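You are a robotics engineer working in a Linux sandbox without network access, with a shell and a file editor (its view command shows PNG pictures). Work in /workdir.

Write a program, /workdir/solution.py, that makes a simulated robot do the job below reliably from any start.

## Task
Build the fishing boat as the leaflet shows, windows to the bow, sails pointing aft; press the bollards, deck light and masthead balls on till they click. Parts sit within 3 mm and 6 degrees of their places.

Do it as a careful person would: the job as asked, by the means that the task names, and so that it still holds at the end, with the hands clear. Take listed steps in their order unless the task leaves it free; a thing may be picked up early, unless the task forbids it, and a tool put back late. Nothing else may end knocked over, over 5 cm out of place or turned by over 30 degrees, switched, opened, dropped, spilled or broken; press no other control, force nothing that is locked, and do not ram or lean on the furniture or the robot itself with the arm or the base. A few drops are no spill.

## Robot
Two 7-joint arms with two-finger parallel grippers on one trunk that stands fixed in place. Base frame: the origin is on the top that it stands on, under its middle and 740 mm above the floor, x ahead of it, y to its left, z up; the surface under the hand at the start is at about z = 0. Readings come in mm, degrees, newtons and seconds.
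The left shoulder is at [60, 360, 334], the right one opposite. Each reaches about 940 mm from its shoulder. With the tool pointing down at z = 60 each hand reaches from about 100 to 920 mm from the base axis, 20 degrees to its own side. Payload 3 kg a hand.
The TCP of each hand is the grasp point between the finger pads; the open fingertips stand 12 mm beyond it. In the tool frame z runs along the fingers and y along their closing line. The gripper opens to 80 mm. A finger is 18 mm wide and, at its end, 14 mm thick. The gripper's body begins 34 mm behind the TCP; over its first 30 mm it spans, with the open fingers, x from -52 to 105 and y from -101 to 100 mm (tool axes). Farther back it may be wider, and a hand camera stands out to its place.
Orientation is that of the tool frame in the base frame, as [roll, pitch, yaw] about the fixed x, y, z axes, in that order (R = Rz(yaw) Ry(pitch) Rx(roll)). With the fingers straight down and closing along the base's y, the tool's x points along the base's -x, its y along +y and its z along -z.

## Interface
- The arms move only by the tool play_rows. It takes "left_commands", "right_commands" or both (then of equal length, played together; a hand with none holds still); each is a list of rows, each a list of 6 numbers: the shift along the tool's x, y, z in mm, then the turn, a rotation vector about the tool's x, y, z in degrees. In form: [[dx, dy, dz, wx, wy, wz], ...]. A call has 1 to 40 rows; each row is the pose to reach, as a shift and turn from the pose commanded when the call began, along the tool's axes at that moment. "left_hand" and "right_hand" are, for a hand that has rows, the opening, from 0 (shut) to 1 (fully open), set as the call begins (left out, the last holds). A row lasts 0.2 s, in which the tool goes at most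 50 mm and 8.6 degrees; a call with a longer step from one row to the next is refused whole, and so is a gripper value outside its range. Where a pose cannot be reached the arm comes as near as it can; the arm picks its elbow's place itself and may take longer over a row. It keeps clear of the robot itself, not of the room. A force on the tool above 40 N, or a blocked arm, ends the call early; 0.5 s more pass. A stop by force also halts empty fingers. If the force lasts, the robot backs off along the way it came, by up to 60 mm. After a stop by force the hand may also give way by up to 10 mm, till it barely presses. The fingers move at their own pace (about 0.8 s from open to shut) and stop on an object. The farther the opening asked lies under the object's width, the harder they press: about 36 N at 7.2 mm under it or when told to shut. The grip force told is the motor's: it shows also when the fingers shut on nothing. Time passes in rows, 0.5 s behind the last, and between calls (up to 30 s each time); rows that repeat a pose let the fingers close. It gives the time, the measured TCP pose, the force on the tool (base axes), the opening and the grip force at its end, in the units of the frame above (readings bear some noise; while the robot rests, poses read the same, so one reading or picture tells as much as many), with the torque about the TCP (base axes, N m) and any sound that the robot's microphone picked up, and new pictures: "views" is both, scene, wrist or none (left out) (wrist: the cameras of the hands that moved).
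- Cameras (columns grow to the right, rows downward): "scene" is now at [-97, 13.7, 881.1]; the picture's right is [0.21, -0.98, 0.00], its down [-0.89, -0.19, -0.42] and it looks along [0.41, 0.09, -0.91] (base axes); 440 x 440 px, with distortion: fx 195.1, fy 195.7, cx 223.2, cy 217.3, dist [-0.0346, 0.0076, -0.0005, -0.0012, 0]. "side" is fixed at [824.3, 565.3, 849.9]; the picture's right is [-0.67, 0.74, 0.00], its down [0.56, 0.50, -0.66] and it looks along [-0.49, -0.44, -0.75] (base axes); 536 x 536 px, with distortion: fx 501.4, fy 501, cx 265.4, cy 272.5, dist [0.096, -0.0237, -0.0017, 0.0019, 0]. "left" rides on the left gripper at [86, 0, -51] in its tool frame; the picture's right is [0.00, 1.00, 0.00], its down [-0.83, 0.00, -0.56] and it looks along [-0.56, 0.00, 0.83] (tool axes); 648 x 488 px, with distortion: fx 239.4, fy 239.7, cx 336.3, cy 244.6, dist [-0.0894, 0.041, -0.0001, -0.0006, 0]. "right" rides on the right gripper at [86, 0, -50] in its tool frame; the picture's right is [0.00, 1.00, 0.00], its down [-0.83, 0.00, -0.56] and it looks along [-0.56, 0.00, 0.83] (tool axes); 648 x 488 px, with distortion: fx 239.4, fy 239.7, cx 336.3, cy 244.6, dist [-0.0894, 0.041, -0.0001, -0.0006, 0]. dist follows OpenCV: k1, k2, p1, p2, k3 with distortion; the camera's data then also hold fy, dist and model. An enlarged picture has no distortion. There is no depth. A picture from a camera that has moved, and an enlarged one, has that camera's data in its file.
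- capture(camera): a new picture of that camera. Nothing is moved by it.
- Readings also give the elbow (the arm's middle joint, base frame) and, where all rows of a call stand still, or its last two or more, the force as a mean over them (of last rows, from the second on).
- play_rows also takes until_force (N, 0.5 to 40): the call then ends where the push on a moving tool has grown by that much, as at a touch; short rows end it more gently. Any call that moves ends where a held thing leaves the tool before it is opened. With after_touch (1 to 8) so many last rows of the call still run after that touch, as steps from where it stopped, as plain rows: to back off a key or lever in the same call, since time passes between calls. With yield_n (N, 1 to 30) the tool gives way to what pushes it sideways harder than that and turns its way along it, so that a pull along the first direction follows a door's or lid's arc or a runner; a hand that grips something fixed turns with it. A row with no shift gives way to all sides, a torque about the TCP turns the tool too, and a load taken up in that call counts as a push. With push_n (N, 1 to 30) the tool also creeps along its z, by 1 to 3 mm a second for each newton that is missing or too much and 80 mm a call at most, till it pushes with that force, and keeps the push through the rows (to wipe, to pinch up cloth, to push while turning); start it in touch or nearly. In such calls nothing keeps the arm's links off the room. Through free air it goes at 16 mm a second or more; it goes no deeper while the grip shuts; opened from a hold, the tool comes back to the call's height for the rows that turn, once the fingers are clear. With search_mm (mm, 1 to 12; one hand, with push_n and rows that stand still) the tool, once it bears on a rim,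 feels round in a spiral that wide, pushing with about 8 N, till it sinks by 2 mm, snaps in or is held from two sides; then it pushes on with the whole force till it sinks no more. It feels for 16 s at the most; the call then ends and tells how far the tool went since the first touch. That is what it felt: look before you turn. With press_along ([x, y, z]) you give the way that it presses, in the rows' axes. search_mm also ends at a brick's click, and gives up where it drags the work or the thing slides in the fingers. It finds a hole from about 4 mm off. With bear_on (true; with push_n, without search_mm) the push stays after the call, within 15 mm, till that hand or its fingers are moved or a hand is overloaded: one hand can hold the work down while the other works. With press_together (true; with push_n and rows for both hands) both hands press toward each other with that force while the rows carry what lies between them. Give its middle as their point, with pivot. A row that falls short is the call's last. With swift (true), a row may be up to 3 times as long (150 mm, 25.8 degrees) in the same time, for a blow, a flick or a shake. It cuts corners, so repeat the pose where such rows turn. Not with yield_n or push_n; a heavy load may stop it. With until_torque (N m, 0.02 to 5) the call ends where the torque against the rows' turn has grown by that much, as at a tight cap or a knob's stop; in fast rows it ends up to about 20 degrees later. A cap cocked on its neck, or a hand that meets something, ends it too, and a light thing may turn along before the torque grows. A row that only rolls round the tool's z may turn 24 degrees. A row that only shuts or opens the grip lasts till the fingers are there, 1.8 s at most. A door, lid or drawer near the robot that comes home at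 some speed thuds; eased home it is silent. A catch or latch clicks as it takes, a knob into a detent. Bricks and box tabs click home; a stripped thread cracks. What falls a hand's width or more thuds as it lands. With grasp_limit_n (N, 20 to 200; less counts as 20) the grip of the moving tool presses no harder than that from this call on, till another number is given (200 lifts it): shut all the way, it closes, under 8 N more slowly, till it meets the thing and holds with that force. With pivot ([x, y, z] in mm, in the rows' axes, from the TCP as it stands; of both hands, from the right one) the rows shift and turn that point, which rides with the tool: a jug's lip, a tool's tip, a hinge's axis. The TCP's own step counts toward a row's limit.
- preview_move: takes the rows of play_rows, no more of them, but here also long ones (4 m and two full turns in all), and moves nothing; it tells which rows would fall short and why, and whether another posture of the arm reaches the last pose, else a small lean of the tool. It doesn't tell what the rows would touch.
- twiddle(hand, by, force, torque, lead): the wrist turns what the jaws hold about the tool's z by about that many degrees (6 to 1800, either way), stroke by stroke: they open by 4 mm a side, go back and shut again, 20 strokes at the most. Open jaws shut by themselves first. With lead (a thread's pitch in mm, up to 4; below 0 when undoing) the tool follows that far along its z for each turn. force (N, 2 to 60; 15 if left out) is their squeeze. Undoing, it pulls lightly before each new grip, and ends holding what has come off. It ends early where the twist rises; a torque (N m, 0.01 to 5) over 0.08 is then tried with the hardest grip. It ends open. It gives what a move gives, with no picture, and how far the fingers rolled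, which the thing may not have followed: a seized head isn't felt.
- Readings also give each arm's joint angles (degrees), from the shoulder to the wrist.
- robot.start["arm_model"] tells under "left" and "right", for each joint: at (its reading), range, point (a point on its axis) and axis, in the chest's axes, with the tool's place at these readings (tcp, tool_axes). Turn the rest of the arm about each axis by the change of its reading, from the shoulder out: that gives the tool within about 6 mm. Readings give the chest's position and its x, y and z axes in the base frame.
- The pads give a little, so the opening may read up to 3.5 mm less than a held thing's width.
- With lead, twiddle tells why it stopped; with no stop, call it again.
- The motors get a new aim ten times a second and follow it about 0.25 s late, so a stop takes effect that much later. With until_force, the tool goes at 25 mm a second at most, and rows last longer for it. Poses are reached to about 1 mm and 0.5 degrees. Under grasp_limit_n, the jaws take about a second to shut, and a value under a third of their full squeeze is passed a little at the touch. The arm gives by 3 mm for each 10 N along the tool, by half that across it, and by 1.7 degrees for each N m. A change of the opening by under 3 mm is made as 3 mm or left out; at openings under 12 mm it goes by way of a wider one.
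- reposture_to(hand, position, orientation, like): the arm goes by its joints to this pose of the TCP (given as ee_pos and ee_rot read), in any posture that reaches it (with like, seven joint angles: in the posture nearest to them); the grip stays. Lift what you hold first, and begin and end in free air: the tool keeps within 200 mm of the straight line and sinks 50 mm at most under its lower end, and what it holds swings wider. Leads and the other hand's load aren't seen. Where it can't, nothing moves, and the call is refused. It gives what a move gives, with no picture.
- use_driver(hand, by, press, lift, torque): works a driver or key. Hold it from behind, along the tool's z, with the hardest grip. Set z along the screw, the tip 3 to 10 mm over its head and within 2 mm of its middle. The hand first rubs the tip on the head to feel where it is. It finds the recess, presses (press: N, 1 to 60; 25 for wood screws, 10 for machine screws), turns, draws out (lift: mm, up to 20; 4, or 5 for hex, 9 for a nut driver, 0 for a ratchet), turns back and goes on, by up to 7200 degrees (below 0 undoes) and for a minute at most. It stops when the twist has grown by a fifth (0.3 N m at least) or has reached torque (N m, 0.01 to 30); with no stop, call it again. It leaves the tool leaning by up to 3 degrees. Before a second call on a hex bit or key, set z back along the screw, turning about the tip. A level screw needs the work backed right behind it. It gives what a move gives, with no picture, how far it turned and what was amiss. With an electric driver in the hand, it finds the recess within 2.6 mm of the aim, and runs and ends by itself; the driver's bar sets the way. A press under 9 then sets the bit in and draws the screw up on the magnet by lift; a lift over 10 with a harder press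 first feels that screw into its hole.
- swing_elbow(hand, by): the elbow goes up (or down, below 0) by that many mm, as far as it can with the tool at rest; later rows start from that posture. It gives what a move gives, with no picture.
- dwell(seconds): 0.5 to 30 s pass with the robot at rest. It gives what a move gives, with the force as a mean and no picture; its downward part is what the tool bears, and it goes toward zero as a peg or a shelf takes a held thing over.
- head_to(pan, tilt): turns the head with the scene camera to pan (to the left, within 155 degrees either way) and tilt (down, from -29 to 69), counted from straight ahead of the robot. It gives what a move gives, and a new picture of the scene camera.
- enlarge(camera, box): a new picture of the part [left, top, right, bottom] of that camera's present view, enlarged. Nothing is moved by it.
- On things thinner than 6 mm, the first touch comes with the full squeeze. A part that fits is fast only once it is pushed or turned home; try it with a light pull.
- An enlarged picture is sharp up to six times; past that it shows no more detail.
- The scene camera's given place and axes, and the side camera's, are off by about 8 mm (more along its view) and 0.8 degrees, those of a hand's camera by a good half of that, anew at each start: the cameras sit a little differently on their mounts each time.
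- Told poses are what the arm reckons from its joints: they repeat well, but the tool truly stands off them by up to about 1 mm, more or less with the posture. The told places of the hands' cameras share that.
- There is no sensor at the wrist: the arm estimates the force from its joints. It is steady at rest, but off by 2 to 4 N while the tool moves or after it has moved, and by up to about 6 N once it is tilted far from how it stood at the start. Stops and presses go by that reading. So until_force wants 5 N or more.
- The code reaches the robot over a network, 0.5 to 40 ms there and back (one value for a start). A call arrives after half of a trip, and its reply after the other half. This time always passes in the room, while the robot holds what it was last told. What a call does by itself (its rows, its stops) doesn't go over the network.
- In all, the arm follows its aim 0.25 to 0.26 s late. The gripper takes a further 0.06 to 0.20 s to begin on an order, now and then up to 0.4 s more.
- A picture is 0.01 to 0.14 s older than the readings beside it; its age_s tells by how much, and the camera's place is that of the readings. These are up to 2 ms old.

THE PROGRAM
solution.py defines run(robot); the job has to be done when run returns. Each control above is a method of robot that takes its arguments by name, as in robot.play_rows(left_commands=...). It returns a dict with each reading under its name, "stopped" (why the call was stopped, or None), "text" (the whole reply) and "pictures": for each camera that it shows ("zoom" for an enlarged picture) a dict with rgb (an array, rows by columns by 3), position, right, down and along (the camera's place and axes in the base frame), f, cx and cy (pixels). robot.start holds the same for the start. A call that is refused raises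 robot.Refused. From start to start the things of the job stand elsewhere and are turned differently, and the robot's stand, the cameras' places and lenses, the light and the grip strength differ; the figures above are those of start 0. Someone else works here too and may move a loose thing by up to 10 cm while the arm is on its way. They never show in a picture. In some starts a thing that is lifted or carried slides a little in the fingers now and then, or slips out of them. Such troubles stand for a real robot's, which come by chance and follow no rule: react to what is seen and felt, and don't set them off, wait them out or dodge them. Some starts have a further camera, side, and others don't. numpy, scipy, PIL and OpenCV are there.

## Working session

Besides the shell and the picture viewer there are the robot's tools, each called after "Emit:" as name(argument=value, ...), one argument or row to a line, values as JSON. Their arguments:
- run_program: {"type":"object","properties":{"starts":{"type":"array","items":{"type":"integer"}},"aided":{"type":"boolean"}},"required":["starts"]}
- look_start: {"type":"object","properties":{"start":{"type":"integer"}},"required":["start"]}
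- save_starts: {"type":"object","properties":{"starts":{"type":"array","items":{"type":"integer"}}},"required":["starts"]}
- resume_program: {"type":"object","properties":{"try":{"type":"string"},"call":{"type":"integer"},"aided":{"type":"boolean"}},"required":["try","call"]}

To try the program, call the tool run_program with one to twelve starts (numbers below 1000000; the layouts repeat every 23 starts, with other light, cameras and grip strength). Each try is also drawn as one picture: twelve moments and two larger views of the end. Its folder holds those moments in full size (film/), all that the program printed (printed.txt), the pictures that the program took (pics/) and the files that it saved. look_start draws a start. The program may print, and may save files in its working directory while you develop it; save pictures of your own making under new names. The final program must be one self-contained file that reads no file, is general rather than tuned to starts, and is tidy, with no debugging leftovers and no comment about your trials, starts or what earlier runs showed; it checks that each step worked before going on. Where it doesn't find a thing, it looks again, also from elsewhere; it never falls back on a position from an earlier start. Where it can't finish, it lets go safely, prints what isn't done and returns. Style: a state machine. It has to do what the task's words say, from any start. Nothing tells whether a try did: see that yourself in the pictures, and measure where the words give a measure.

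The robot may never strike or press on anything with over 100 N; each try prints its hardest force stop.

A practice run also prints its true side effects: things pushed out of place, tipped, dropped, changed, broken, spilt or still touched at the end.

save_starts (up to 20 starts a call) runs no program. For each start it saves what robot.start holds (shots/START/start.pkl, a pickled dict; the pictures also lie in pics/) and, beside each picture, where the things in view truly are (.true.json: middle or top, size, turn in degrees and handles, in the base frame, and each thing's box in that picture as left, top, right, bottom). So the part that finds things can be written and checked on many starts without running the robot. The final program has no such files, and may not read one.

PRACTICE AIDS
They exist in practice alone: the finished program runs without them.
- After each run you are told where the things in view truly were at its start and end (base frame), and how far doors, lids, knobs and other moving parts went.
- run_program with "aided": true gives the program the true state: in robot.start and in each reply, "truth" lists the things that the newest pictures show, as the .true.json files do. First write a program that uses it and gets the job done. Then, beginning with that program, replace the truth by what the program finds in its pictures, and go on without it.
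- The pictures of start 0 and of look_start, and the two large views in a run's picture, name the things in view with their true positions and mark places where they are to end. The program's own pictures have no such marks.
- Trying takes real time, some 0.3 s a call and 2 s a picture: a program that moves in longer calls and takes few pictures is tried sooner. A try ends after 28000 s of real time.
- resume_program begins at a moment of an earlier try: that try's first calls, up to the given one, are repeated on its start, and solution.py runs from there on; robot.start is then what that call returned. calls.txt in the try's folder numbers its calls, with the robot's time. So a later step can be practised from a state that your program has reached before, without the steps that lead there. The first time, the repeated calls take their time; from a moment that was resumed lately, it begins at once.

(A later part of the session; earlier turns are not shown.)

```bash
cd /workdir && cp -r src bak/src_5 && cat > /tmp/e1.py <<'EOF'
import sys; sys.path.insert(0,'dev'); from ed import *
between('j_builder.py','MID_LOOK =','class State','''MID_LOOK = 35.0         # an empty hand takes a second look this high over its grip
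LAST_LOOK = 3.0         # a held part gets a last look this high over its peg
GENTLE_PRESS, FIRM_PRESS = 15.0, 29.0       # N: against rubbing, and more than any part needs to click
FEELERS = np.r_[np.zeros((1, 3)), circle(1.6, 0, count=6)]      # where to feel for a peg, round its measured place
ATTEMPTS = 40           # how often one step may look round, plan or recover


''')
sub('j_builder.py','''    FINISH = enum.auto()
''','''    GIVE_UP = enum.auto()
    FINISH = enum.auto()
''')
sub('j_builder.py','''        self.mishaps = 0            # in the present step
        self.trouble = None         # the latest of them
''','''        self.attempts = 0           # at the present step
        self.pushes = 0             # how often the fingertips have pressed on its part
        self.trouble = None         # the latest thing that went wrong
''')
between('j_builder.py','    def run(self, state','    @property\n    def step','''    def run(self, state=State.LOOK_ROUND):
        while state is not State.DONE:
            if state in (State.LOOK_ROUND, State.PLAN, State.RECOVER):
                self.attempts += 1
                state = state if self.attempts <= ATTEMPTS else State.GIVE_UP
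            try:
                state = getattr(self, state.name.lower())()
            except Trouble as trouble:
                self.trouble, state = trouble, State.RECOVER

''')
sub('j_builder.py','''            self.planner.refuse(reach)
            raise''','''            self.world.refused[reach.arm].append(reach.posture)
            raise''')
between('j_builder.py','    def plan(self):','def run(robot)','''    def plan(self):
        if not self.todo:
            return State.FINISH
        if self.hand and self.hand.load:
            self.transfer.place = None
            return State.CARRY
        self.transfer = self.next_transfer()
        if not self.transfer:
            self.world.forget_refusals()
            self.attempts += ATTEMPTS // 4
            raise Trouble(f"no way to bring the {self.step.name} to its place")
        self.hand = self.hands[self.transfer.pick.arm]
        return State.APPROACH

    def approach(self):
        """Goes to where the part is expected, and makes sure that it still lies there."""
        hand, part, transfer, hold = self.hand, self.part, self.transfer, self.transfer.hold
        planned = transfer.pick.pose @ inverse(hold["stance"])
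        self.go(transfer.pick, transfer.idle)
        hand.release(hold["opening"])
        if not self.scout.scan(hand):
            return State.LOOK_ROUND
        if part.pose is not None and gap(part.pose, planned) > 15:
            return State.SEARCH
        view = part.pose is not None and self.scout.find_again(hand, part)
        if not view:
            return self.miss(part, planned[:3, 3], 100.0)
        found = aligned(part.kind, part.pose, planned)
        room = self.planner.hand_room((found @ hold["stance"])[None], APPROACH, hold["opening"], [part])[0]
        if gap(found, planned) > 6 or angle(found, planned) > 8 or room <= -LEEWAY:
            return State.SEARCH
        part.put(found, part.parent)
        self.views = [view]
        return State.TAKE

    def take(self):
        """Comes down round the part in two stages, measuring it at each, then grips and lifts it."""
        hand, part, hold = self.hand, self.part, self.transfer.hold
        pose, guard = part.pose, {"until_force": 14} if part.parent else {}
        hand.way_out = hand.pose
        for height, pace in ((MID_LOOK, 12), (0.0, 5)):
            if not hand.glide(shifted(pose @ hold["stance"], height * UP), pace, until_force=10):
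                self.world.refused[hand.arm].append(self.transfer.pick.posture)
                raise Blocked("the fingers didn't get round the part")
            self.views.append(self.scout.close_view(hand, part))
            pose, share = self.scout.triangulate(self.views, part, pose)
            if share < 0.25:
                raise Trouble("the part is not where it was")
        if not hand.grasp(part, pose, hold):
            hand.release(hold["opening"])
            raise Trouble("the grip missed the part")
        hand.way_out = shifted(hand.pose, (hand.way_out[2, 3] - hand.pose[2, 3]) * UP)
        if not hand.withdraw(**guard):
            raise Blocked("the part didn't come free")
        return State.CARRY

    def replan_place(self, choices):
        """Finds a new way to put the part down, as it now sits in the fingers."""
        transfer = self.transfer
        transfer.hold["grip"] = self.hand.grip
        for targets, idle in itertools.product(choices, [transfer.idle, *self.planner.idles(self.hand.arm)]):
            place = self.planner.placing(self.hand.arm, self.part, transfer.hold, targets, idle)
            if place:
                transfer.targets, transfer.place, transfer.idle = targets, place, idle
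                return
        self.world.forget_refusals()
        raise Trouble("no way to put the part down")

    def free_spots(self):
        return self.planner.free_spots(self.part, self.scout.cells[self.scout.bare])

    def carry(self):
        """Brings the held part over its target, and measures both."""
        hand, transfer = self.hand, self.transfer
        if transfer.place is None:
            self.replan_place([self.planner.seats(self.step), self.free_spots()][transfer.targets.aside:])
        self.go(transfer.place, transfer.idle)
        wide = self.scout.wide(hand)
        if self.scout.track(wide, self.world.hull) is False:
            return State.LOOK_ROUND
        self.scout.measure_grip(hand, self.scout.close_view(hand, self.part))
        if self.has_slid():
            return State.PLAN
        if transfer.targets.aside:
            return State.SET_ASIDE
        self.seat = self.scout.measure_seat(hand, self.step, wide)
        return State.SET_ON

    def has_slid(self):
        """Whether the part sits so differently in the fingers that the plan no longer holds."""
        planned = self.transfer.hold["grip"]
        return gap(planned, self.hand.grip) > 2.5 or angle(planned, self.hand.grip) > 3

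    def set_aside(self):
        """Lowers the part on to the table, to take it anew from there."""
        hand, part, transfer = self.hand, self.part, self.transfer
        rest = transfer.targets.poses[transfer.place.index]
        hand.way_out = hand.pose
        hand.glide(shifted(rest, 7 * UP) @ hand.grip, 5, until_force=8)
        hand.glide(shifted(rest, -1 * UP) @ hand.grip, 1.5, until_force=6)
        if gap(part.pose, rest) > 6:
            raise Trouble("something lies where the part was to be set down")
        hand.let_go(transfer.hold["width"] + RELEASE_PLAY, rest)
        self.scout.tumbled.add(part.kind)
        return State.PLAN

    def seated_tool(self, height):
        """The tool's pose with the held part that high over its seat."""
        return shifted(aligned(self.part.kind, self.seat, self.part.pose), height * UP) @ self.hand.grip

    def height(self):
        """How high the held part is over its seat."""
        return self.part.pose[2, 3] - self.seat[2, 3]

    def lower(self, height, pace):
        """Brings the held part straight down to that height, pressing gently where it rubs, till it goes no farther."""
        hand = self.hand
        for _ in range(4):
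            hand.glide(shifted(hand.pose, (height - self.height()) * UP), pace, until_force=7)
            stop = self.height()
            if stop > height + 1:
                hand.press(GENTLE_PRESS, min(stop - height, 5))
            if self.height() < height + 1 or self.height() > stop - 3 or hand.clicked:
                break
        return self.height() < height + 2.5

    def set_on(self):
        """Lowers the part on to its peg; where it meets the rim, it lifts it and feels a little to the side."""
        hand, step, transfer = self.hand, self.step, self.transfer
        end = transfer.targets.poses[transfer.place.index, 2, 3] - carry(self.world.hull.pose, step.seat)[2]
        end += 1.5 if step.kind.clicks else 0.6
        hand.way_out = hand.pose
        for feeler in FEELERS:
            for _ in range(3):
                hand.glide(shifted(self.seated_tool(step.slide + LAST_LOOK), feeler), 8, until_force=14)
                self.scout.measure_grip(hand, self.scout.close_view(hand, self.part))
                if self.has_slid():
                    hand.withdraw()
                    return State.PLAN
                if gap(hand.pose, shifted(self.seated_tool(self.height()), feeler)) < 0.7:
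                    break
            if self.lower(max(step.slide - 4.5, end), 1.5):
                if step.kind.clicks:
                    return State.PRESS
                if self.lower(end, 4) or self.height() < end + 10:
                    return State.LET_GO
            hand.glide(shifted(hand.pose, (step.slide + LAST_LOOK - self.height()) * UP), 4)
        raise Trouble(f"the {step.name} doesn't go on")

    def press(self):
        """Presses the held part on, as far as the grip can bear."""
        self.hand.press(FIRM_PRESS, self.height() + 1.2)
        return State.LET_GO

    def let_go(self):
        seat = aligned(self.part.kind, self.seat, self.world.hull.pose)
        self.hand.let_go(self.transfer.hold["width"] + RELEASE_PLAY, seat, self.world.hull)
        self.pushes = 0
        return State.CHECK

    def push_home(self):
        """Presses the part on with the shut fingertips."""
        self.hand.release(0)
        hand = self.go_best(lambda arm, idle: self.planner.prod(arm, self.part, idle))
        if hand is None:
            raise Trouble(f"no way to press on the {self.step.name}")
        hand.way_out, hand.clicked = hand.pose, False
        top = carry(self.part.pose, self.part.shape.high * UP)
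        tip = carry(hand.pose, FINGERTIP * UP)
        hand.glide(shifted(hand.pose, top - tip + 2.5 * UP), 5, 0, until_force=7)
        hand.press(FIRM_PRESS if self.step.kind.clicks else GENTLE_PRESS, 12)
        hand.withdraw()
        self.hand = hand
        self.pushes += 1
        return State.CHECK

    def check(self):
        """Looks whether the part sits in its place."""
        step, part = self.step, self.part
        self.scout.measure_fitted(self.hand, step)
        proud = part.local[2, 3] - step.seat[2]
        if not self.pushes and (proud > 3 or (step.kind.clicks and not self.hand.clicked)):
            return State.PUSH_HOME
        part.local = frame(step.seat, yaw_of(part.local))
        self.todo.pop(0)
        self.attempts = 0
        self.world.forget_refusals()
        return State.PLAN

    def free_hands(self):
        """Gets the hands into free air, noting a part that has slipped out."""
        if isinstance(self.trouble, Slipped) and self.trouble.hand.load:
            hand = self.trouble.hand
            self.scout.tumbled.add(hand.load.kind)
            self.miss(hand.load, hand.pose[:3, 3], 80.0)
            hand.load = None
        for hand in self.hands.values():
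            hand.withdraw()

    def recover(self):
        """Picks the job up from what is known."""
        self.free_hands()
        return State.LOOK_ROUND if self.uncalibrated else State.SEARCH

    def give_up(self):
        """Puts down what is held: on a free spot if it can, else on what lies under the hand."""
        hand = self.hand
        with contextlib.suppress(Trouble):
            self.free_hands()
            if hand and hand.load:
                self.replan_place([self.free_spots()])
                self.go(self.transfer.place, self.transfer.idle)
                self.set_aside()
        with contextlib.suppress(Trouble):
            if hand and hand.load:
                hand.way_out = hand.pose
                hand.glide(shifted(hand.pose, -hand.pose[2, 3] * UP), 12, until_force=8)
                hand.let_go(hand.opening + RELEASE_PLAY, hand.load.pose)
        print(f"Not done: {', '.join(step.name for step in self.todo)} ({self.trouble}).")
        return State.FINISH

    def finish(self):
        for hand in self.hands.values():
            with contextlib.suppress(Trouble):
                self.park(hand)
        return State.DONE


''')
sub('j_builder.py','for idle in self.planner.rests(self.world.other(hand.arm))[::3]:','for idle in self.planner.idles(hand.arm):')
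sub('g_plan.py','''    def parking(self''','''    def idles(self, arm):
        """A few such postures for the other arm."""
        return self.rests(self.world.other(arm))[::3]

    def parking(self''')
sub('g_plan.py','rests = {arm: self.rests(self.world.other(arm))[::3] for arm in self.world.arms}','rests = {arm: self.idles(arm) for arm in self.world.arms}')
sub('f_world.py','''    def untried(self''','''    def forget_refusals(self):
        self.refused = {arm: [] for arm in self.arms}

    def untried(self''')
sub('a_geometry.py','''def grid(*axes)''','''def angle(a, b):
    """The turn between two poses."""
    return float(np.linalg.norm(spin_of(inverse(a) @ b)))


def grid(*axes)''')
between('h_hand.py','    def grasp(self','    def press(self','''    def grasp(self, part, pose, hold):
        """Shuts the fingers on a part that lies at that pose; tells whether they hold something of its width."""
        astray = six_of(inverse(pose @ hold["stance"]) @ self.pose)
        self.play(STANDSTILL, 0)
        if not -4.5 < self.opening - hold["width"] < 3:
            return False
        self.grip = hold["grip"] @ nudge(astray * [1, 0, 1, 0, 1, 0])
        self.load, self.held_width, self.clicked = part, self.opening, False
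        self.stand(self.pose)
        return True

    def release(self, opening):
        self.load = None
        self.play(STANDSTILL, opening)

    def let_go(self, opening, pose, parent=None):
        """Leaves the held part at that pose, and goes straight up to the height that it came from."""
        self.load.put(pose, parent)
        self.release(opening)
        self.withdraw()

    def withdraw(self, **options):
        """Goes straight up out from among things; tells whether it got there."""
        rise, self.way_out = max(self.way_out - self.pose[2, 3], 0), -np.inf
        return rise < 1 or self.glide(shifted(self.pose, rise * UP), 12, **options)

''')
sub('h_hand.py','''        self.way_out = None             # while the fingers are among things: the pose to go straight back to''','''        self.way_out = -np.inf          # while the fingers are among things: the height to go straight back to''')
sub('h_hand.py','''NARROWEST_VIEW = 45.0       # the radius that an enlarged picture covers at least
''','''NARROWEST_VIEW = 45.0       # the radius that an enlarged picture covers at least
STANDSTILL = [[0.0] * 6]
''')
sub('h_hand.py','''    def grasp(self''','''    def dive(self):
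        """Notes the height from which it is going down among things."""
        self.way_out = self.pose[2, 3]

    def grasp(self''')
s=open('/workdir/src/j_builder.py').read()
s=s.replace('''        hand.way_out = shifted(hand.pose, (hand.way_out[2, 3] - hand.pose[2, 3]) * UP)\n''','')
s=s.replace('hand.way_out = hand.pose\n','hand.dive()\n').replace('hand.way_out, hand.clicked = hand.pose, False\n','hand.dive()\n        hand.clicked = False\n')
open('/workdir/src/j_builder.py','w').write(s)
between('i_scout.py','    def measure_grip(self','    def measure_seat','''    def measure_grip(self, hand, view):
        """Fits the held part to a picture, since it may have slid in the fingers."""
        part, shape, sight = hand.load, hand.load.shape, inverse(view.pose) @ view.tool
        view.screens = []
        spread = (0.3, 0.5, 0.15, 0.5, 1.5, (0.01, 2, 0.5)[len(part.kind.widths) if part.kind.period else 0])

        def fitted(held):
            x, share = fit([(view, shape)], lambda y: [sight @ nudge(y) @ held], spread)
            return nudge(x) @ held, share

        before = inverse(hand.grip)
        swings = [view.tool @ nudge([0, 0, 0, 0, turn, 0]) @ before for turn in span(24, min(4, 120 / shape.radius))]
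        slid, _ = search(view, shape, swings, grid(span(9, 0.75), [0], span(9, 0.75)) @ view.tool[:3, :3].T)
        (held, share), (slid, slid_share) = fitted(before), fitted(inverse(view.tool) @ slid)
        hand.grip = inverse(slid if slid_share > share + 0.12 else held)
        hand.stand(view.tool)
        return six_of(inverse(hand.grip) @ inverse(before)), share, slid_share, six_of(slid @ inverse(before))

''')
s=open('/workdir/dev/tail.py').read()
s=s.replace("""f'{np.round(r[0],2).tolist()} share {r[1]:.2f} part in tool {np.round(inverse(h.grip)[:3,3],2).tolist()} part {pp(h.load.pose)}')""","""f'{np.round(r[0],1).tolist()} share {r[1]:.2f} slid {r[2]:.2f} {np.round(r[3],1).tolist()} part {pp(h.load.pose)}')""")
open('/workdir/dev/tail.py','w').write(s)
EOF
python3 /tmp/e1.py && grep -n "way_out" src/*.py && cat dev/opt.py
```

```text
src/h_hand.py:35:        self.way_out = -np.inf          # while the fingers are among things: the height to go straight back to
src/h_hand.py:132:        self.way_out = self.pose[2, 3]
src/h_hand.py:157:        rise, self.way_out = max(self.way_out - self.pose[2, 3], 0), -np.inf
OPT['stop']=None
```

```bash
cd /workdir && cat > /tmp/e2.py <<'EOF'
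import sys; sys.path.insert(0,'dev'); from ed import *
sub('j_builder.py','''        pose, guard = part.pose, {"until_force": 14} if part.parent else {}
''','''        pose, parent, top = part.pose, part.parent, hand.pose[2, 3]
''')
sub('j_builder.py','''        if not hand.withdraw(**guard):
            raise Blocked("the part didn't come free")
''','''        if not hand.withdraw(**({"until_force": 14} if parent else {})):
            hand.way_out = top
            hand.glide(pose @ hand.grip, 5, until_force=10)
            hand.let_go(hold["opening"], pose, parent)
            raise Blocked("the part didn't come free")
''')
between('f_world.py','def find_route',None,'''def find_route(world, arm, goal, spheres, skip=()):
    """Postures that lead from where the arm stands to the goal, straight in the joints; None if none are found.

    It tries ever more stopovers, and makes do with ever less room.
    """
    ends = np.array([world.postures[arm], goal])
    tools = np.array([arm.tool(q) for q in ends])
    end_room = world.arm_room(arm, ends, spheres, skip)
    random = np.random.default_rng(0)

    def spare(q):
        """The room in each posture, as a share of what the arm should have gained since leaving either end."""
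        away = np.linalg.norm(arm.links(q)[1][:, TOOL, None] - tools[:, :3, 3], axis=2)
        least = np.minimum(end_room - 1.5 + 0.02 * away, 3).min(1)
        liked = np.minimum(end_room - 1.4 + 0.15 * away, TRAVEL_ROOM - 1.5).min(1)
        usable = (world.untried(arm, q, 8) | (away[:, 0] < 20)) & (arm.slack(q) > 0)
        return np.where(usable, (world.arm_room(arm, q, spheres, skip) - least) / (liked - least), -1)

    def spare_between(a, b):
        line = np.linspace(a, b, 3 + int(np.abs(a - b) @ LEVERS / 22))
        return spare(line).min() if spare(line[2::5]).min() >= 0 else -1

    def stopovers(count, scatter):
        near = []
        for q, tool in zip(ends, tools):
            moves = random.normal(0, scatter, (count, 3)) + np.linspace(0, 240, count + 1)[1:, None] * UP
            near.append(np.tile(q, (count, 1)))
            for share in (0.25, 0.5, 0.75, 1.0):
                near[-1] = arm.follow(near[-1], np.array([shifted(tool, share * move) for move in moves]))
            near[-1] = near[-1][arm.slack(near[-1]) > 2]
            near.append(q + random.normal(0, scatter / 12, (count, 7)) * (random.random((count, 7)) < 0.5))
        pool = np.concatenate([ends, *near])
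        a, b = pool[random.integers(len(pool), size=(2, 3 * count))]
        mixed = a + (b - a) * random.random(a.shape).round(1) + random.normal(0, scatter / 4, a.shape)
        mixed[::3, :4] = random.normal([0, 0, 0, 85], [25, 15, 15, 15], (count, 4))
        found = np.clip(np.concatenate([*near, mixed]), arm.low + 3, arm.high - 3)
        return found[spare(found) >= 0]

    nodes, tried = np.array([*ends, *world.trails[arm]]), {}
    for count, scatter, wanted in ((0, 0, 1), (5, 0, 1), (10, 40, 1), (15, 80, 0.7), (20, 60, 0.3), (25, 120, 0),
                                   (40, 160, 0)):
        if count:
            nodes = np.concatenate([nodes, stopovers(count, scatter)])
        apart = np.abs(nodes[:, None] - nodes)
        cost = 25 + apart.max(2) + apart @ LEVERS / 20
        cost[2:][spare(nodes[2:]) < wanted] = 0
        for (a, b), share in tried.items():
            cost[a, b] *= share >= wanted
        for _ in range(20 + 12 * count):
            before = dijkstra(cost, indices=1, return_predecessors=True)[1]
            if before[0] < 0:
                break
            path = [0]
            while path[-1] != 1:
                path.append(before[path[-1]])
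            for a, b in itertools.pairwise(path):
                if (a, b) not in tried:
                    tried[a, b] = tried[b, a] = spare_between(nodes[a], nodes[b])
                if tried[a, b] < wanted:
                    cost[a, b] = cost[b, a] = 0
                    break
            else:
                return nodes[path[1:]]
    return None
''')
sub('f_world.py','return room.min(1, initial=enough)','return room.min(1, initial=enough)')
EOF
python3 /tmp/e2.py; export OMP_NUM_THREADS=1; (timeout 550 python3 dev/p2.py 13_0 10_2 10_4 11_13 10_3 > /tmp/a.txt 2>&1 &  timeout 550 python3 dev/p2.py 10_6 10_10 11_16 10_7 13_9 > /tmp/b.txt 2>&1; wait); cut -c1-190 /tmp/a.txt /tmp/b.txt
```

```text
13_0 teal fish load ASIDE teal fish load left cost 8.7 (pick 7.1 place 0.7) w32/45 grip [  0.  -11.2  24.9][0, 0, 0, 0, 0, 0] tilt 3 slant 3/3 9.8s 1 2 2 11.7s
13_0 deckhouse      left cost 20.3 (pick 9.7 place 8.2) w54/66 grip [32.  0. 29.] tilt 0 slant 0/0 8.3s 1 NOROUTE 2 19.8s
13_0 fore masthead  right cost 12.3 (pick 11.2 place 1.1) w15/27 grip [-2.6  0.  15.4] tilt 40 slant 40/40 0.7s 1 NOROUTE NOROUTE 27.4s
13_0 total 131s
10_2 mast collar    ASIDE mast collar left cost 17.0 (pick 15.6 place 1.4) w19/35 grip [ 3.7 -0.  16.6][0, -2, 0, -4, 0, 0] tilt 12 slant 13/12 5.2s 1 2 NOROUTE 22.3s
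10_2 white sail     left cost 20.7 (pick 13.8 place 6.3) w16/28 grip [ 1.9 -0.  69.5] tilt 28 slant 28/28 2.3s 1 2 2 2.2s
10_2 total 77s
10_4 wheelhouse     left cost 16.2 (pick 10.7 place 2.5) w46/58 grip [16. -0. 32.] tilt 0 slant 0/0 7.0s 1 NOROUTE NOROUTE 27.9s
10_4 deck light     ASIDE deck light left cost 39.5 (pick 23.9 place 14.8) w16/63 grip [-7.9 -0.  -2.6][1, -17, 1, -6, 0, 3] tilt 140 slant 50/50 2.0s 1 1 1 0.1s
10_4 total 89s
11_13 red side lamp  left cost 11.1 (pick 9.1 place 2.0) w13/25 grip [-1.  -0.  14.8] tilt 15 slant 15/15 0.2s 1 2 NOROUTE 18.2s
11_13 mast collar    left cost 18.1 (pick 8.0 place 10.1) w19/31 grip [-0.  0. 14.] tilt 0 slant 0/0 2.8s 1 2 NOROUTE 21.2s
11_13 aft masthead b left cost 21.0 (pick 19.7 place 1.2) w15/27 grip [ 2.6  0.  15.4] tilt 40 slant 40/40 0.2s 1 2 2 2.4s
11_13 total 81s
10_3 deckhouse      ASIDE deckhouse left cost 16.4 (pick 14.5 place 1.0) w54/80 grip [45.8  0.  26. ][0, -1, 0, -12, 0, 27] tilt 24 slant 24/24 9.6s 1 1 1 0.1s
10_3 deck light     ASIDE deck light right cost 27.6 (pick 14.3 place 12.6) w16/77 grip [-8.8 -0.   9.5][-3, 24, 1, 4, 0, 7] tilt 103 slant 13/13 5.8s 1 2 NOROUTE 17.0s
10_3 green side lam NONE 3.5s 
10_3 white sail     right cost 21.6 (pick 15.5 place 6.1) w16/28 grip [ 3.1 -0.  74.6] tilt 50 slant 50/50 1.2s 1 1 1 0.1s
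10_3 total 94s
10_6 winch drum     right cost 6.2 (pick 5.2 place 1.0) w22/34 grip [-0.  0. 17.] tilt 0 slant 0/0 25.5s 1 2 1 1.2s
10_6 cabin roof     right cost 14.1 (pick 12.3 place 1.8) w58/70 grip [ 1.   0.  14.8] tilt 15 slant 15/15 0.7s 1 NOROUTE 2 18.9s
10_6 deck light     ASIDE deck light left cost 19.7 (pick 6.6 place 12.0) w16/28 grip [-7.7 -0.   5.8][0, 0, 0, 1, 0, 0] tilt 118 slant 28/28 9.0s 1 1 1 0.1s
10_6 total 97s
10_10 cabin roof     left cost 21.3 (pick 17.0 place 2.0) w46/58 grip [ 0.  25.  14.8] tilt 15 slant 15/15 0.4s 1 2 3 8.1s
10_10 green side lam ASIDE green side lamp left cost 9.4 (pick 8.7 place 0.6) w13/31 grip [ 0.5  0.  14.5][0, -3, 0, -1, 0, -4] tilt 8 slant 8/8 3.1s 1 3 3 5.5s
10_10 total 62s
11_16 deck light     ASIDE deck light right cost 25.4 (pick 13.3 place 12.1) w20/32 grip [-7.5 -4.  10. ][0, 0, 0, 0, 0, 0] tilt 90 slant 34/34 4.2s 1 2 2 3.4s
11_16 total 48s
10_7 deck light     ASIDE deck light left cost 16.7 (pick 5.0 place 11.7) w20/34 grip [-5.6 -2.9 10. ][0, 1, 0, 0, 0, 0] tilt 90 slant 0/0 3.5s 1 1 1 0.1s
10_7 orange sail    left cost 25.9 (pick 18.1 place 7.7) w16/28 grip [-3.1 -0.  78.6] tilt 50 slant 50/50 0.3s 1 3 NOROUTE 31.3s
10_7 total 72s
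13_9 wheelhouse     right cost 15.3 (pick 13.3 place 2.0) w46/58 grip [-17.    0.   31.9] tilt 15 slant 15/15 3.0s 1 NOROUTE 2 22.4s
13_9 mast collar    ASIDE mast collar left cost 36.5 (pick 32.0 place 4.5) w19/64 grip [ 9.2  0.  16.5][-1, -15, -1, 4, 0, -3] tilt 52 slant 52/52 3.6s 1 2 2 7.9s
13_9 total 83s
```

```bash
cd /workdir && cat > dev/p6.py <<'EOF'
import sys; AA=sys.argv[1:]; exec(open("/workdir/dev/p3.py").read().split("def why")[0]); A=AA
import os
CASES='/workdir/dev/cases.pkl'
cases=pickle.load(open(CASES,'rb')) if os.path.exists(CASES) else []
_fr=find_route
def grab(W,arm,goal,sph,skip=()):
    t0=time.time(); r=_fr(W,arm,goal,sph,skip)
    if r is None or time.time()-t0>4:
        names={id(p):s.name for s,p in W.parts.items()}
        cases.append(dict(label=LABEL,snap=snapshot(B),q={a.name:W.postures[a] for a in W.arms},arm=arm.name,goal=goal,sph=sph,skip=[names[id(s)] for s in skip if s]))
        pickle.dump(cases,open(CASES,'wb')); _print(LABEL,r is not None,flush=True)
    return r
find_route=grab
_load=load
def load(n):
    global B,LABEL
    B=_load(n); LABEL=n; return B
VERB=0
_pr=_print
for a in A: offline(a)
EOF
cat > dev/p7.py <<'EOF'
import sys; AA=sys.argv[1:]; exec(open("/workdir/dev/p3.py").read().split("def why")[0]); A=AA
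cases=[c for f in sorted(glob.glob('/workdir/dev/cases*.pkl')) for c in pickle.load(open(f,'rb'))]
def world(c):
    b=load(c['label']); W=b.world; by=restore(W,c['snap'])
    for a in W.arms: W.postures[a]=c['q'][a.name]
    return W,next(a for a in W.arms if a.name==c['arm']),[by[n] for n in c['skip']]
if __name__=='__main__':
  for k,c in enumerate(cases):
    if A and A[0]!='all' and str(k) not in A: continue
    W,arm,skip=world(c); ends=np.array([W.postures[arm],c['goal']]); t0=time.time()
    r=find_route(W,arm,c['goal'],c['sph'],skip) if A else None
    if A:
        m=None if r is None else min(W.arm_room(arm,np.linspace(a,b,30),c['sph'],skip).min() for a,b in itertools.pairwise([ends[0],*r]))
        _print(k,c['label'],None if r is None else (len(r),round(m,1),int(np.abs(np.diff([ends[0],*r],axis=0)).max(1).sum())),'%.0fs'%(time.time()-t0),end=' | ',flush=True)
    else: _print(k,c['label'],len(c['snap']['done']),arm.name,W.arm_room(arm,ends,c['sph'],skip),ends.round().astype(int).tolist())
EOF
export OMP_NUM_THREADS=1; sed 's/cases.pkl/cases2.pkl/' dev/p6.py > /tmp/p6b.py; (timeout 550 python3 dev/p6.py 13_0 10_2 10_4 11_13 10_3 > /tmp/a.txt 2>&1 &  timeout 550 python3 /tmp/p6b.py 10_6 10_10 10_7 13_9 > /tmp/b.txt 2>&1; wait); python3 dev/p7.py
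```

```text
0 13_0 4 left [10.8 20. ] [[3, 37, 72, 144, -57, 41, -93], [38, 20, 4, 131, 3, 28, -81]]
1 13_0 5 left [20.   1.1] [[51, -2, 5, 156, 0, 26, -34], [12, 54, 72, 129, -68, 56, -89]]
2 13_0 17 right [20.   9.7] [[61, 8, 7, 114, -1, 58, -22], [156, 41, -52, 126, -10, 41, -63]]
3 13_0 17 right [ 9.7 20. ] [[156, 41, -52, 126, -10, 41, -63], [70, 1, -16, 127, -3, 91, -4]]
4 10_2 14 left [ 8.4 20. ] [[45, 11, -46, 161, -159, -25, -36], [53, 41, 1, 93, -2, 58, -185]]
5 10_4 7 left [20.  1.] [[0, -45, 0, 105, 0, 120, -45], [-13, -53, 108, 128, 67, 56, -77]]
6 10_4 7 left [ 1. 20.] [[-13, -53, 108, 128, 67, 56, -77], [65, -19, -3, 163, -2, 37, -40]]
7 11_13 10 left [14.1 20. ] [[0, 41, 73, 144, -48, 51, -126], [87, -7, -38, 147, 9, 49, -137]]
8 11_13 14 left [20. 20.] [[22, 14, 52, 153, 148, -21, -61], [63, 3, 1, 130, 0, 48, -145]]
9 10_3 9 right [ 1.6 20. ] [[2, 42, 74, 143, -51, 53, -142], [20, -1, -1, 163, -5, 31, -187]]
10 10_6 8 right [20. 20.] [[65, 10, 0, 128, 0, 42, -25], [105, 12, -27, 158, -156, -27, -2]]
11 10_6 8 right [20. 20.] [[105, 12, -27, 158, -156, -27, -2], [67, 8, -2, 137, 18, 22, -40]]
12 10_6 17 right [ 0.8 20. ] [[85, 25, -3, 127, -76, 36, -47], [52, 8, 6, 118, -2, 93, -1]]
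13 10_7 15 left [ 0.9 20. ] [[84, 61, -104, 168, 64, 114, -7], [-62, 35, 124, 160, 32, -5, 113]]
14 13_9 7 right [20.  14.8] [[70, 17, -1, 119, 0, 44, 7], [90, 8, -16, 158, -159, -29, -168]]
15 13_9 7 right [14.8 20. ] [[90, 8, -16, 158, -159, -29, -168], [68, 19, 2, 113, -7, 63, -18]]
```

```bash
cd /workdir && cat > /tmp/e3.py <<'EOF'
import sys; sys.path.insert(0,'dev'); from ed import *
between('f_world.py','def find_route',None,'''class Router:
    """Finds an arm's way to a posture, straight in the joints from stop to stop.

    It grows a tree of postures from either end till the two meet, and makes do with less room as it goes on.
    """

    STRIDE = 22.0       # mm between the postures that are checked

    def __init__(self, world, arm, goal, spheres, skip=()):
        self.world, self.arm, self.spheres, self.skip = world, arm, spheres, skip
        self.ends = np.array([world.postures[arm], goal])
        self.tools = np.array([arm.tool(q) for q in self.ends])
        self.end_room = world.arm_room(arm, self.ends, spheres, skip)
        self.trees = [[[q]] for q in self.ends]     # for each end, the ways that lead away from it
        self.patience = 1.0                         # falls to 0, where the arm barely gets through
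        self.random = np.random.default_rng(0)

    def passable(self, q):
        """Which postures have the room that the arm should have gained since it left either end."""
        away = np.linalg.norm(self.arm.links(q)[1][:, TOOL, None] - self.tools[:, :3, 3], axis=2)
        slope, most = 0.01 + 0.14 * self.patience, 3 + (TRAVEL_ROOM - 4.5) * self.patience
        needed = np.minimum((self.end_room - 1.5 + slope * away).min(1), most)
        return ((self.world.arm_room(self.arm, q, self.spheres, self.skip) >= needed) & (self.arm.slack(q) > 0)
                & (self.world.untried(self.arm, q, 8) | (away[:, 0] < 20)))

    def clear(self, a, b):
        line = np.linspace(a, b, 3 + int(np.abs(a - b) @ LEVERS / self.STRIDE))
        return self.passable(line[2::5]).all() and self.passable(line).all()

    def lifted(self, end):
        """Postures with the hand straight above where it is at that end."""
        found = [self.ends[end]]
        for height in np.arange(30, 250, 30):
            found.append(self.arm.follow(found[-1], shifted(self.tools[end], height * UP)[None])[0])
        return [q for q in found[2::2] if self.arm.slack(q) > 2]

    def grow(self, end, aims, strides=12):
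        """Extends a tree from its nearest postures towards the aims, each as far as the way is free."""
        tree = self.trees[end]
        tips = np.array([way[-1] for way in tree])
        nearest = (np.abs(aims[:, None] - tips) @ LEVERS).argmin(1)
        lengths = np.maximum(np.abs(aims - tips[nearest]) @ LEVERS / self.STRIDE, 1)
        ways, reached = np.arange(len(aims)), tips[nearest]
        for stride in range(1, strides + 1):
            ways = ways[lengths[ways] > stride - 1]
            if len(ways):
                q = aims[ways] + (tips[nearest] - aims)[ways] * np.maximum(1 - stride / lengths[ways, None], 0)
                free = self.passable(q)
                ways = ways[free]
                reached[ways] = q[free]
        tree += [[*tree[k], q] for k, q in zip(nearest, reached) if np.any(q != tips[k])]

    def aims(self, end, count):
        """Random postures: near a tree, near the other tree, and with the hand high in front."""
        own, other = (np.array([tree[k][-1] for k in self.random.integers(len(tree), size=count)])
                      for tree in (self.trees[end], self.trees[1 - end]))
        aims = np.where(self.random.random(own.shape) < self.random.random((count, 1)), other, own)
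        aims[::3, :4] = 0, -10, 0, 90
        aims += self.random.normal(0, 30, aims.shape) * (self.random.random(aims.shape) < 0.5)
        return np.clip(aims, self.arm.low + 4, self.arm.high - 4)

    def shortened(self, stops):
        route, at = [], 0
        while at < len(stops) - 1:
            at = next((k for k in range(len(stops) - 1, at + 1, -1) if self.clear(stops[at], stops[k])), at + 1)
            route.append(stops[at])
        return route

    def find(self):
        """The stops after the present posture, or None."""
        failed = set()
        for attempt in range(45):
            self.patience = min(max(1.3 - attempt / 12, 0), 1)
            for end in (0, 1) if attempt else ():
                trail = self.world.trails[self.arm] * (1 - end)
                first = np.reshape(self.lifted(end) + trail, (-1, 7))
                self.grow(end, *((first, 40) if attempt == 1 else (self.aims(end, 30),)))
            a, b = (np.array([way[-1] for way in tree]) for tree in self.trees)
            apart = np.abs(a[:, None] - b) @ LEVERS
            for i, j in failed:
                apart[i, j] = np.inf
            for _ in range(min(apart.size - len(failed), 10)):
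                i, j = np.unravel_index(apart.argmin(), apart.shape)
                if self.clear(a[i], b[j]):
                    return self.shortened(self.trees[0][i] + self.trees[1][j][::-1])
                failed.add((i, j))
                apart[i, j] = np.inf
                apart[i] *= 1.3
                apart[:, j] *= 1.3
        return None
''')
sub('h_hand.py','route = find_route(self.world, self.arm, posture, self.spheres(), [self.load])','route = Router(self.world, self.arm, posture, self.spheres(), [self.load]).find()')
s=open('/workdir/dev/tail.py').read()
s=s.replace("""spy(G,'find_route',lambda r,w,arm,g,*a:f'{arm.name} '+('NONE' if r is None else f'{len(r)} legs to {np.round(g)} tcp {np.round(arm.tool(g)[:3,3])}'))""","""spy(Router,'find',lambda r,s:f'{s.arm.name} '+('NONE' if r is None else f'{len(r)} legs p{s.patience:.1f} to {np.round(s.ends[1])} tcp {np.round(s.tools[1][:3,3])}'))
def find_route(*a): return Router(*a).find()""")
open('/workdir/dev/tail.py','w').write(s)
EOF
python3 /tmp/e3.py; export OMP_NUM_THREADS=1; (timeout 550 python3 dev/p7.py 0 1 2 3 4 5 6 7 > /tmp/a.txt 2>&1 &  timeout 550 python3 dev/p7.py 8 9 10 11 12 13 14 15 > /tmp/b.txt 2>&1; wait); cat /tmp/a.txt /tmp/b.txt
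```

```text
0 13_0 (3, np.float64(10.8), 73) 1s | 1 13_0 (5, np.float64(1.1), 92) 0s | 2 13_0 (5, np.float64(5.9), 188) 3s | 3 13_0 (3, np.float64(8.1), 156) 3s | 4 10_2 (4, np.float64(8.4), 244) 1s | 5 10_4 (4, np.float64(1.0), 195) 2s | 6 10_4 (4, np.float64(1.0), 213) 4s | 7 11_13 (4, np.float64(14.1), 151) 0s | 8 11_13 (3, np.float64(20.0), 167) 1s | 9 10_3 (2, np.float64(1.6), 95) 0s | 10 10_6 (4, np.float64(19.2), 181) 0s | 11 10_6 (3, np.float64(20.0), 201) 1s | 12 10_6 (2, np.float64(0.8), 116) 2s | 13 10_7 (4, np.float64(0.9), 228) 1s | 14 13_9 (3, np.float64(14.8), 207) 0s | 15 13_9 (3, np.float64(14.8), 225) 0s | 
```

```bash
cd /workdir && python3 build.py dev/tail.py dev/opt.py && python3 -m pyflakes solution.py 2>/dev/null | head; python3 -c "import solution"
```

```text
(no output)
```

Emit:
run_program(
  starts=[0,1,9,2],
  aided=true,
)

```text
start 0: the program ran to its end; ended at 552 s after 441 calls; force stops 0; side effects: none; picture: runs/020_start0/film.png
truly, at the start (base frame, mm): boat hull middle [285.0, 40.0, 68.0], turned -90.0 degrees; deckhouse middle [132.0, -169.0, 13.0], turned -37.0 degrees; wheelhouse middle [432.0, -172.0, 16.0], turned -67.0 degrees; cabin roof middle [278.0, -305.0, 8.0], turned -59.0 degrees; red side lamp middle [362.0, 593.0, 9.0], turned -5.0 degrees; green side lamp middle [371.0, 528.0, 9.0], turned -174.0 degrees; smokestack middle [400.0, -322.0, 23.0], turned 97.0 degrees; teal fish load middle [105.0, -67.0, 12.0], turned -122.0 degrees; orange fish load middle [537.0, -183.0, 12.0], turned 130.0 degrees; winch drum middle [486.0, 61.0, 11.0], turned 165.0 degrees; mast middle [474.0, 205.0, 82.0], turned -88.0 degrees; orange sail middle [403.0, 239.0, 54.0], turned -88.0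 degrees; mast middle [469.0, 355.0, 82.0], turned -88.0 degrees; white sail middle [399.0, 342.0, 48.0], turned -88.0 degrees; mast collar middle [390.0, 416.0, 8.0], turned -80.0 degrees; deck light middle [410.0, -94.0, 8.0], turned 17.0 degrees
truly, at the end (base frame, mm): boat hull middle [285.0, 39.0, 68.0], turned -90.0 degrees; deckhouse middle [284.0, 106.0, 75.0], turned -89.0 degrees; wheelhouse middle [285.0, 83.0, 104.0], turned -90.0 degrees; cabin roof middle [284.0, 83.0, 128.0], turned -90.0 degrees; red side lamp middle [305.0, 83.0, 137.0], turned 70.0 degrees; green side lamp middle [371.0, 528.0, 9.0], turned -174.0 degrees; smokestack middle [285.0, 130.0, 111.0], turned 111.0 degrees; teal fish load middle [285.0, 28.0, 74.0], turned -90.0 degrees; orange fish load middle [285.0, -11.0, 74.0], turned 90.0 degrees; winch drum middle [285.0, -100.0, 73.0], turned 106.0 degrees; mast middle [474.0, 205.0, 82.0], turned -88.0 degrees; orange sail middle [403.0, 239.0, 54.0], turned -88.0 degrees; mast middle [469.0, 355.0, 82.0], turned -88.0 degrees; white sail middle [399.0, 342.0, 48.0], turned -88.0 degrees; mast collar middle [390.0, 416.0, 8.0], turned -80.0 degrees; deck light middle [285.0, 83.0, 140.0], turned 0.0 degrees
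left 9 real 1327 | 19 [436] carry: no way to put the part down; [436] carry: no way to put the part down; [436] carry: no way to put the part down; [436] carry: no way to put the part down

start 1: the program ran to its end; ended at 3015 s after 2283 calls; force stops 0; side effects: none; picture: runs/020_start1/film.png
truly, at the start (base frame, mm): boat hull middle [330.0, 69.0, 68.0], turned 89.0 degrees; deckhouse middle [82.0, -149.0, 13.0], turned 102.0 degrees; wheelhouse middle [243.0, -348.0, 16.0], turned 153.0 degrees; cabin roof middle [130.0, 91.0, 8.0], turned -104.0 degrees; red side lamp middle [494.0, 340.0, 9.0], turned 6.0 degrees; green side lamp middle [539.0, 441.0, 9.0], turned -77.0 degrees; smokestack middle [441.0, -44.0, 23.0], turned -34.0 degrees; teal fish load middle [455.0, -293.0, 12.0], turned 68.0 degrees; orange fish load middle [494.0, 33.0, 12.0], turned 107.0 degrees; winch drum middle [374.0, -221.0, 11.0], turned 99.0 degrees; mast middle [436.0, 346.0, 82.0], turned -89.0 degrees; orange sail middle [366.0, 381.0, 54.0], turned -89.0 degrees; mast middle [434.0, 496.0, 82.0], turned -89.0 degrees; white sail middle [364.0, 485.0, 48.0], turned -89.0 degrees; mast collar middle [472.0, 247.0, 8.0], turned 25.0 degrees; deck light middle [445.0, -214.0, 8.0], turned -63.0 degrees
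truly, at the end (base frame, mm): boat hull middle [330.0, 67.0, 68.0], turned 89.0 degrees; deckhouse middle [329.0, 0.0, 75.0], turned -91.0 degrees; wheelhouse middle [329.0, 24.0, 104.0], turned -91.0 degrees; cabin roof middle [329.0, 23.0, 128.0], turned 89.0 degrees; red side lamp middle [309.0, 24.0, 137.0], turned 63.0 degrees; green side lamp middle [349.0, 23.0, 137.0], turned -92.0 degrees; smokestack middle [328.0, -24.0, 111.0], turned -4.0 degrees; teal fish load middle [331.0, 78.0, 74.0], turned 89.0 degrees; orange fish load middle [331.0, 118.0, 74.0], turned -91.0 degrees; winch drum middle [332.0, 207.0, 73.0], turned 74.0 degrees; mast middle [333.0, 168.0, 132.0], turned -106.0 degrees; orange sail middle [333.0, 132.0, 144.0], turned 89.0 degrees; mast middle [327.0, -70.0, 132.0], turned -139.0 degrees; white sail middle [312.0, -89.0, 134.0], turned 50.0 degrees; mast collar middle [332.0, 169.0, 94.0], turned -17.0 degrees; deck light middle [329.0, 24.0, 140.0], turned 22.0 degrees
left 3 real 5493 | 32 [2131] search: a part is nowhere to be seen; [2189] search: a part is nowhere to be seen; [2262] search: a part is nowhere to be seen; [2281] plan: no way to bring the white sail to its place

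start 9: the program ran to its end; ended at 126 s after 103 calls; force stops 0; side effects: none; picture: runs/020_start9/film.png
truly, at the start (base frame, mm): boat hull middle [272.0, 96.0, 68.0], turned -88.0 degrees; deckhouse middle [323.0, -319.0, 13.0], turned 134.0 degrees; wheelhouse middle [41.0, -188.0, 16.0], turned -138.0 degrees; cabin roof middle [280.0, -149.0, 8.0], turned 18.0 degrees; red side lamp middle [514.0, 158.0, 9.0], turned -64.0 degrees; green side lamp middle [265.0, 398.0, 9.0], turned -100.0 degrees; smokestack middle [375.0, -156.0, 23.0], turned 108.0 degrees; teal fish load middle [465.0, -163.0, 12.0], turned 118.0 degrees; orange fish load middle [563.0, -292.0, 12.0], turned 23.0 degrees; winch drum middle [144.0, -209.0, 11.0], turned 142.0 degrees; mast middle [415.0, 346.0, 82.0], turned -88.0 degrees; orange sail middle [343.0, 379.0, 54.0], turned -88.0 degrees; mast middle [408.0, 496.0, 82.0], turned -88.0 degrees; white sail middle [339.0, 483.0, 48.0], turned -88.0 degrees; mast collar middle [171.0, 358.0, 8.0], turned -156.0 degrees; deck light middle [465.0, 156.0, 8.0], turned 172.0 degrees
truly, at the end (base frame, mm): boat hull middle [272.0, 96.0, 68.0], turned -88.0 degrees; deckhouse middle [323.0, -319.0, 13.0], turned 134.0 degrees; wheelhouse middle [41.0, -188.0, 16.0], turned -138.0 degrees; cabin roof middle [280.0, -149.0, 8.0], turned 18.0 degrees; red side lamp middle [514.0, 158.0, 9.0], turned -64.0 degrees; green side lamp middle [265.0, 398.0, 9.0], turned -100.0 degrees; smokestack middle [375.0, -156.0, 23.0], turned 108.0 degrees; teal fish load middle [465.0, -163.0, 12.0], turned 118.0 degrees; orange fish load middle [563.0, -292.0, 12.0], turned 23.0 degrees; winch drum middle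 [276.0, -43.0, 73.0], turned 54.0 degrees; mast middle [415.0, 346.0, 82.0], turned -88.0 degrees; orange sail middle [343.0, 379.0, 54.0], turned -88.0 degrees; mast middle [408.0, 496.0, 82.0], turned -88.0 degrees; white sail middle [339.0, 483.0, 48.0], turned -88.0 degrees; mast collar middle [171.0, 358.0, 8.0], turned -156.0 degrees; deck light middle [465.0, 156.0, 8.0], turned 172.0 degrees
left 18 real 304 | 20 [98] carry: no way to put the part down; [98] carry: no way to put the part down; [98] carry: no way to put the part down; [98] carry: no way to put the part down

start 2: the program ran to its end; ended at 497 s after 465 calls; force stops 0; side effects: none; picture: runs/020_start2/film.png
truly, at the start (base frame, mm): boat hull middle [282.0, 99.0, 68.0], turned -88.0 degrees; deckhouse middle [138.0, -198.0, 13.0], turned 69.0 degrees; wheelhouse middle [260.0, -379.0, 16.0], turned -7.0 degrees; cabin roof middle [148.0, -36.0, 8.0], turned 168.0 degrees; red side lamp middle [265.0, 487.0, 9.0], turned 96.0 degrees; green side lamp middle [289.0, 374.0, 9.0], turned -94.0 degrees; smokestack middle [506.0, -252.0, 23.0], turned 171.0 degrees; teal fish load middle [247.0, -154.0, 12.0], turned -38.0 degrees; orange fish load middle [393.0, -54.0, 12.0], turned -159.0 degrees; winch drum middle [414.0, 94.0, 11.0], turned -105.0 degrees; mast middle [430.0, 359.0, 82.0], turned -92.0 degrees; orange sail middle [361.0, 397.0, 54.0], turned -92.0 degrees; mast middle [435.0, 509.0, 82.0], turned -92.0 degrees; white sail middle [365.0, 501.0, 48.0], turned -92.0 degrees; mast collar middle [215.0, 336.0, 8.0], turned 19.0 degrees; deck light middle [245.0, -223.0, 8.0], turned 83.0 degrees
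truly, at the end (base frame, mm): boat hull middle [281.0, 102.0, 68.0], turned -88.0 degrees; deckhouse middle [278.0, 168.0, 75.0], turned -87.0 degrees; wheelhouse middle [280.0, 145.0, 104.0], turned -87.0 degrees; cabin roof middle [280.0, 145.0, 128.0], turned 93.0 degrees; red side lamp middle [300.0, 146.0, 137.0], turned 84.0 degrees; green side lamp middle [289.0, 375.0, 9.0], turned -94.0 degrees; smokestack middle [277.0, 192.0, 111.0], turned -126.0 degrees; teal fish load middle [282.0, 91.0, 74.0], turned -87.0 degrees; orange fish load middle [284.0, 52.0, 74.0], turned 92.0 degrees; winch drum middle [287.0, -38.0, 73.0], turned -179.0 degrees; mast middle [430.0, 359.0, 82.0], turned -92.0 degrees; orange sail middle [361.0, 397.0, 54.0], turned -92.0 degrees; mast middle [435.0, 509.0, 82.0], turned -92.0 degrees; white sail middle [365.0, 501.0, 48.0], turned -92.0 degrees; mast collar middle [215.0, 336.0, 8.0], turned 19.0 degrees; deck light middle [278.0, 138.0, 141.0], turned -11.0 degrees
left 8 real 1322 | 20 [459] carry: no place to park the left arm; [459] carry: no place to park the left arm; [459] carry: no place to park the left arm; [459] carry: no place to park the left arm
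```

```bash
cd /workdir; for s in 0 9 2; do echo "--- $s"; grep -n "BLOCKED" runs/020_start$s/log.txt | awk '{$1="";print}' | uniq -c | head -5; n=$(grep -n "BLOCKED" runs/020_start$s/log.txt | head -1 | cut -d: -f1); sed -n "$((n-9)),$((n))p" runs/020_start$s/log.txt | cut -c1-230; done
```

```text
--- 0
     19  BLOCKED no way to put the part down
[432]   measure_grip: [-0.0, -0.0, -0.0, -0.0, -0.0, -0.0] share 0.62 slid 0.67 [-0.0, -0.1, -0.0, 0.0, 8.0, 0.0] part (304.83 84.09 178.24 | yaw -179.7 lean 0.2) 0.1s
[433]   measure_grip: [2.4, -0.1, -1.5, -0.0, -4.0, 0.0] share 0.47 slid 0.88 [2.4, -0.1, -1.5, -0.0, -4.0, 0.0] part (306.38 84.16 179.26 | yaw -179.7 lean 4.2) 0.1s
[433]   measure_seat: (305.60 83.76 128.10 | yaw -90.0 lean 0.0) hull (285.44 40.71 0.05 | yaw -89.9 lean 0.0) 0.2s
[433] == set_on red side lamp t=538
   [434] l rows6 [ 6.1  0.4 40.9 -0.   4.2  0. ] until_force=14 -> [303.5, 83.0, 151.8] F [-0.2, -0.1, 1.9] w 12.0 36.6 
[435]   measure_grip: [0.0, -0.1, 0.0, 0.0, -0.1, -0.0] share 0.89 slid 0.53 [-2.2, -0.0, 2.3, 0.0, 12.0, 0.0] part (306.14 83.31 138.27 | yaw -179.9 lean 0.2) 0.1s
   [436] l rows4 [ -4.7  -0.1 -40.9   0.    0.    0. ]  -> [303.1, 83.6, 192.6] F [1.8, 0.3, 0.3] w 12.0 36.0 
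[436] == plan red side lamp t=542
[436] == carry red side lamp t=542
[436] BLOCKED no way to put the part down
--- 9
     20  BLOCKED no way to put the part down
[92]   triangulate: 3 (475.75 21.80 -0.38 | yaw 150.0 lean 0.0) share 0.60 in tool [-0.16, -0.25, 16.92]
   [93] r rows1 [0. 0. 0. 0. 0. 0.] right_hand=0.0 -> [475.4, 22.3, 16.6] F [-0.6, -0.7, 0.6] w 13.6 30.7 
   [94] r rows7 [ -0.3   0.1 -75.    0.    0.    0. ]  -> [475.7, 22.1, 92.0] F [0.4, 0.9, 0.3] w 13.6 31.0 
[94] == carry port bollard t=110
[94]   find: right 2 legs p1.0 to [ 47.  38.  26. 100. -21.  47.  66.] tcp [293. 262. 129.] 0.1s
[97]   track: hull True (271.82 97.07 -0.08 | yaw -88.3 lean 0.0) 0.1s
[98]   measure_grip: [7.5, -0.1, -1.5, 0.0, -24.0, -0.0] share 0.29 slid 0.44 [7.5, -0.1, -1.5, 0.0, -24.0, -0.0] part (293.21 261.89 114.64 | yaw -163.1 lean 24.1) 0.2s
[98] == plan port bollard t=115
[98] == carry port bollard t=115
[98] BLOCKED no way to put the part down
--- 2
     20  BLOCKED no place to park the left arm
[453]   find_again: (287.45 372.60 -0.00 | yaw -0.0 lean 0.0) 0.1s
[453] == take green side lamp t=476
   [454] r rows4 [ 1.9  0.9 39.7  0.2  0.1  0. ] until_force=10 -> [287.7, 372.3, 49.4] F [-0.4, -2.1, 0.2] w 25.0 0.0 
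[455]   triangulate: 2 (287.54 372.62 -0.14 | yaw 45.0 lean 0.0) share 0.64 in tool [-0.17, 0.74, 49.22]
   [456] r rows7 [-0.1  0.7 34.7 -0.2 -0.2  0. ] until_force=10 -> [287.6, 372.6, 15.1] F [-0.1, 0.1, -1.2] w 25.0 0.1 
[457]   triangulate: 3 (287.60 372.68 -0.25 | yaw 45.0 lean 0.0) share 0.76 in tool [-0.16, -0.03, 15.18]
   [458] r rows1 [0. 0. 0. 0. 0. 0.] right_hand=0.0 -> [287.6, 372.7, 15.2] F [-0.1, 0.1, -1.1] w 11.8 41.7 
   [459] r rows7 [ -0.1   0.1 -74.    0.    0.    0. ]  -> [287.7, 372.7, 89.0] F [0.4, -1.1, -1.5] w 11.8 41.8 
[459] == carry green side lamp t=483
[459] BLOCKED no place to park the left arm
```

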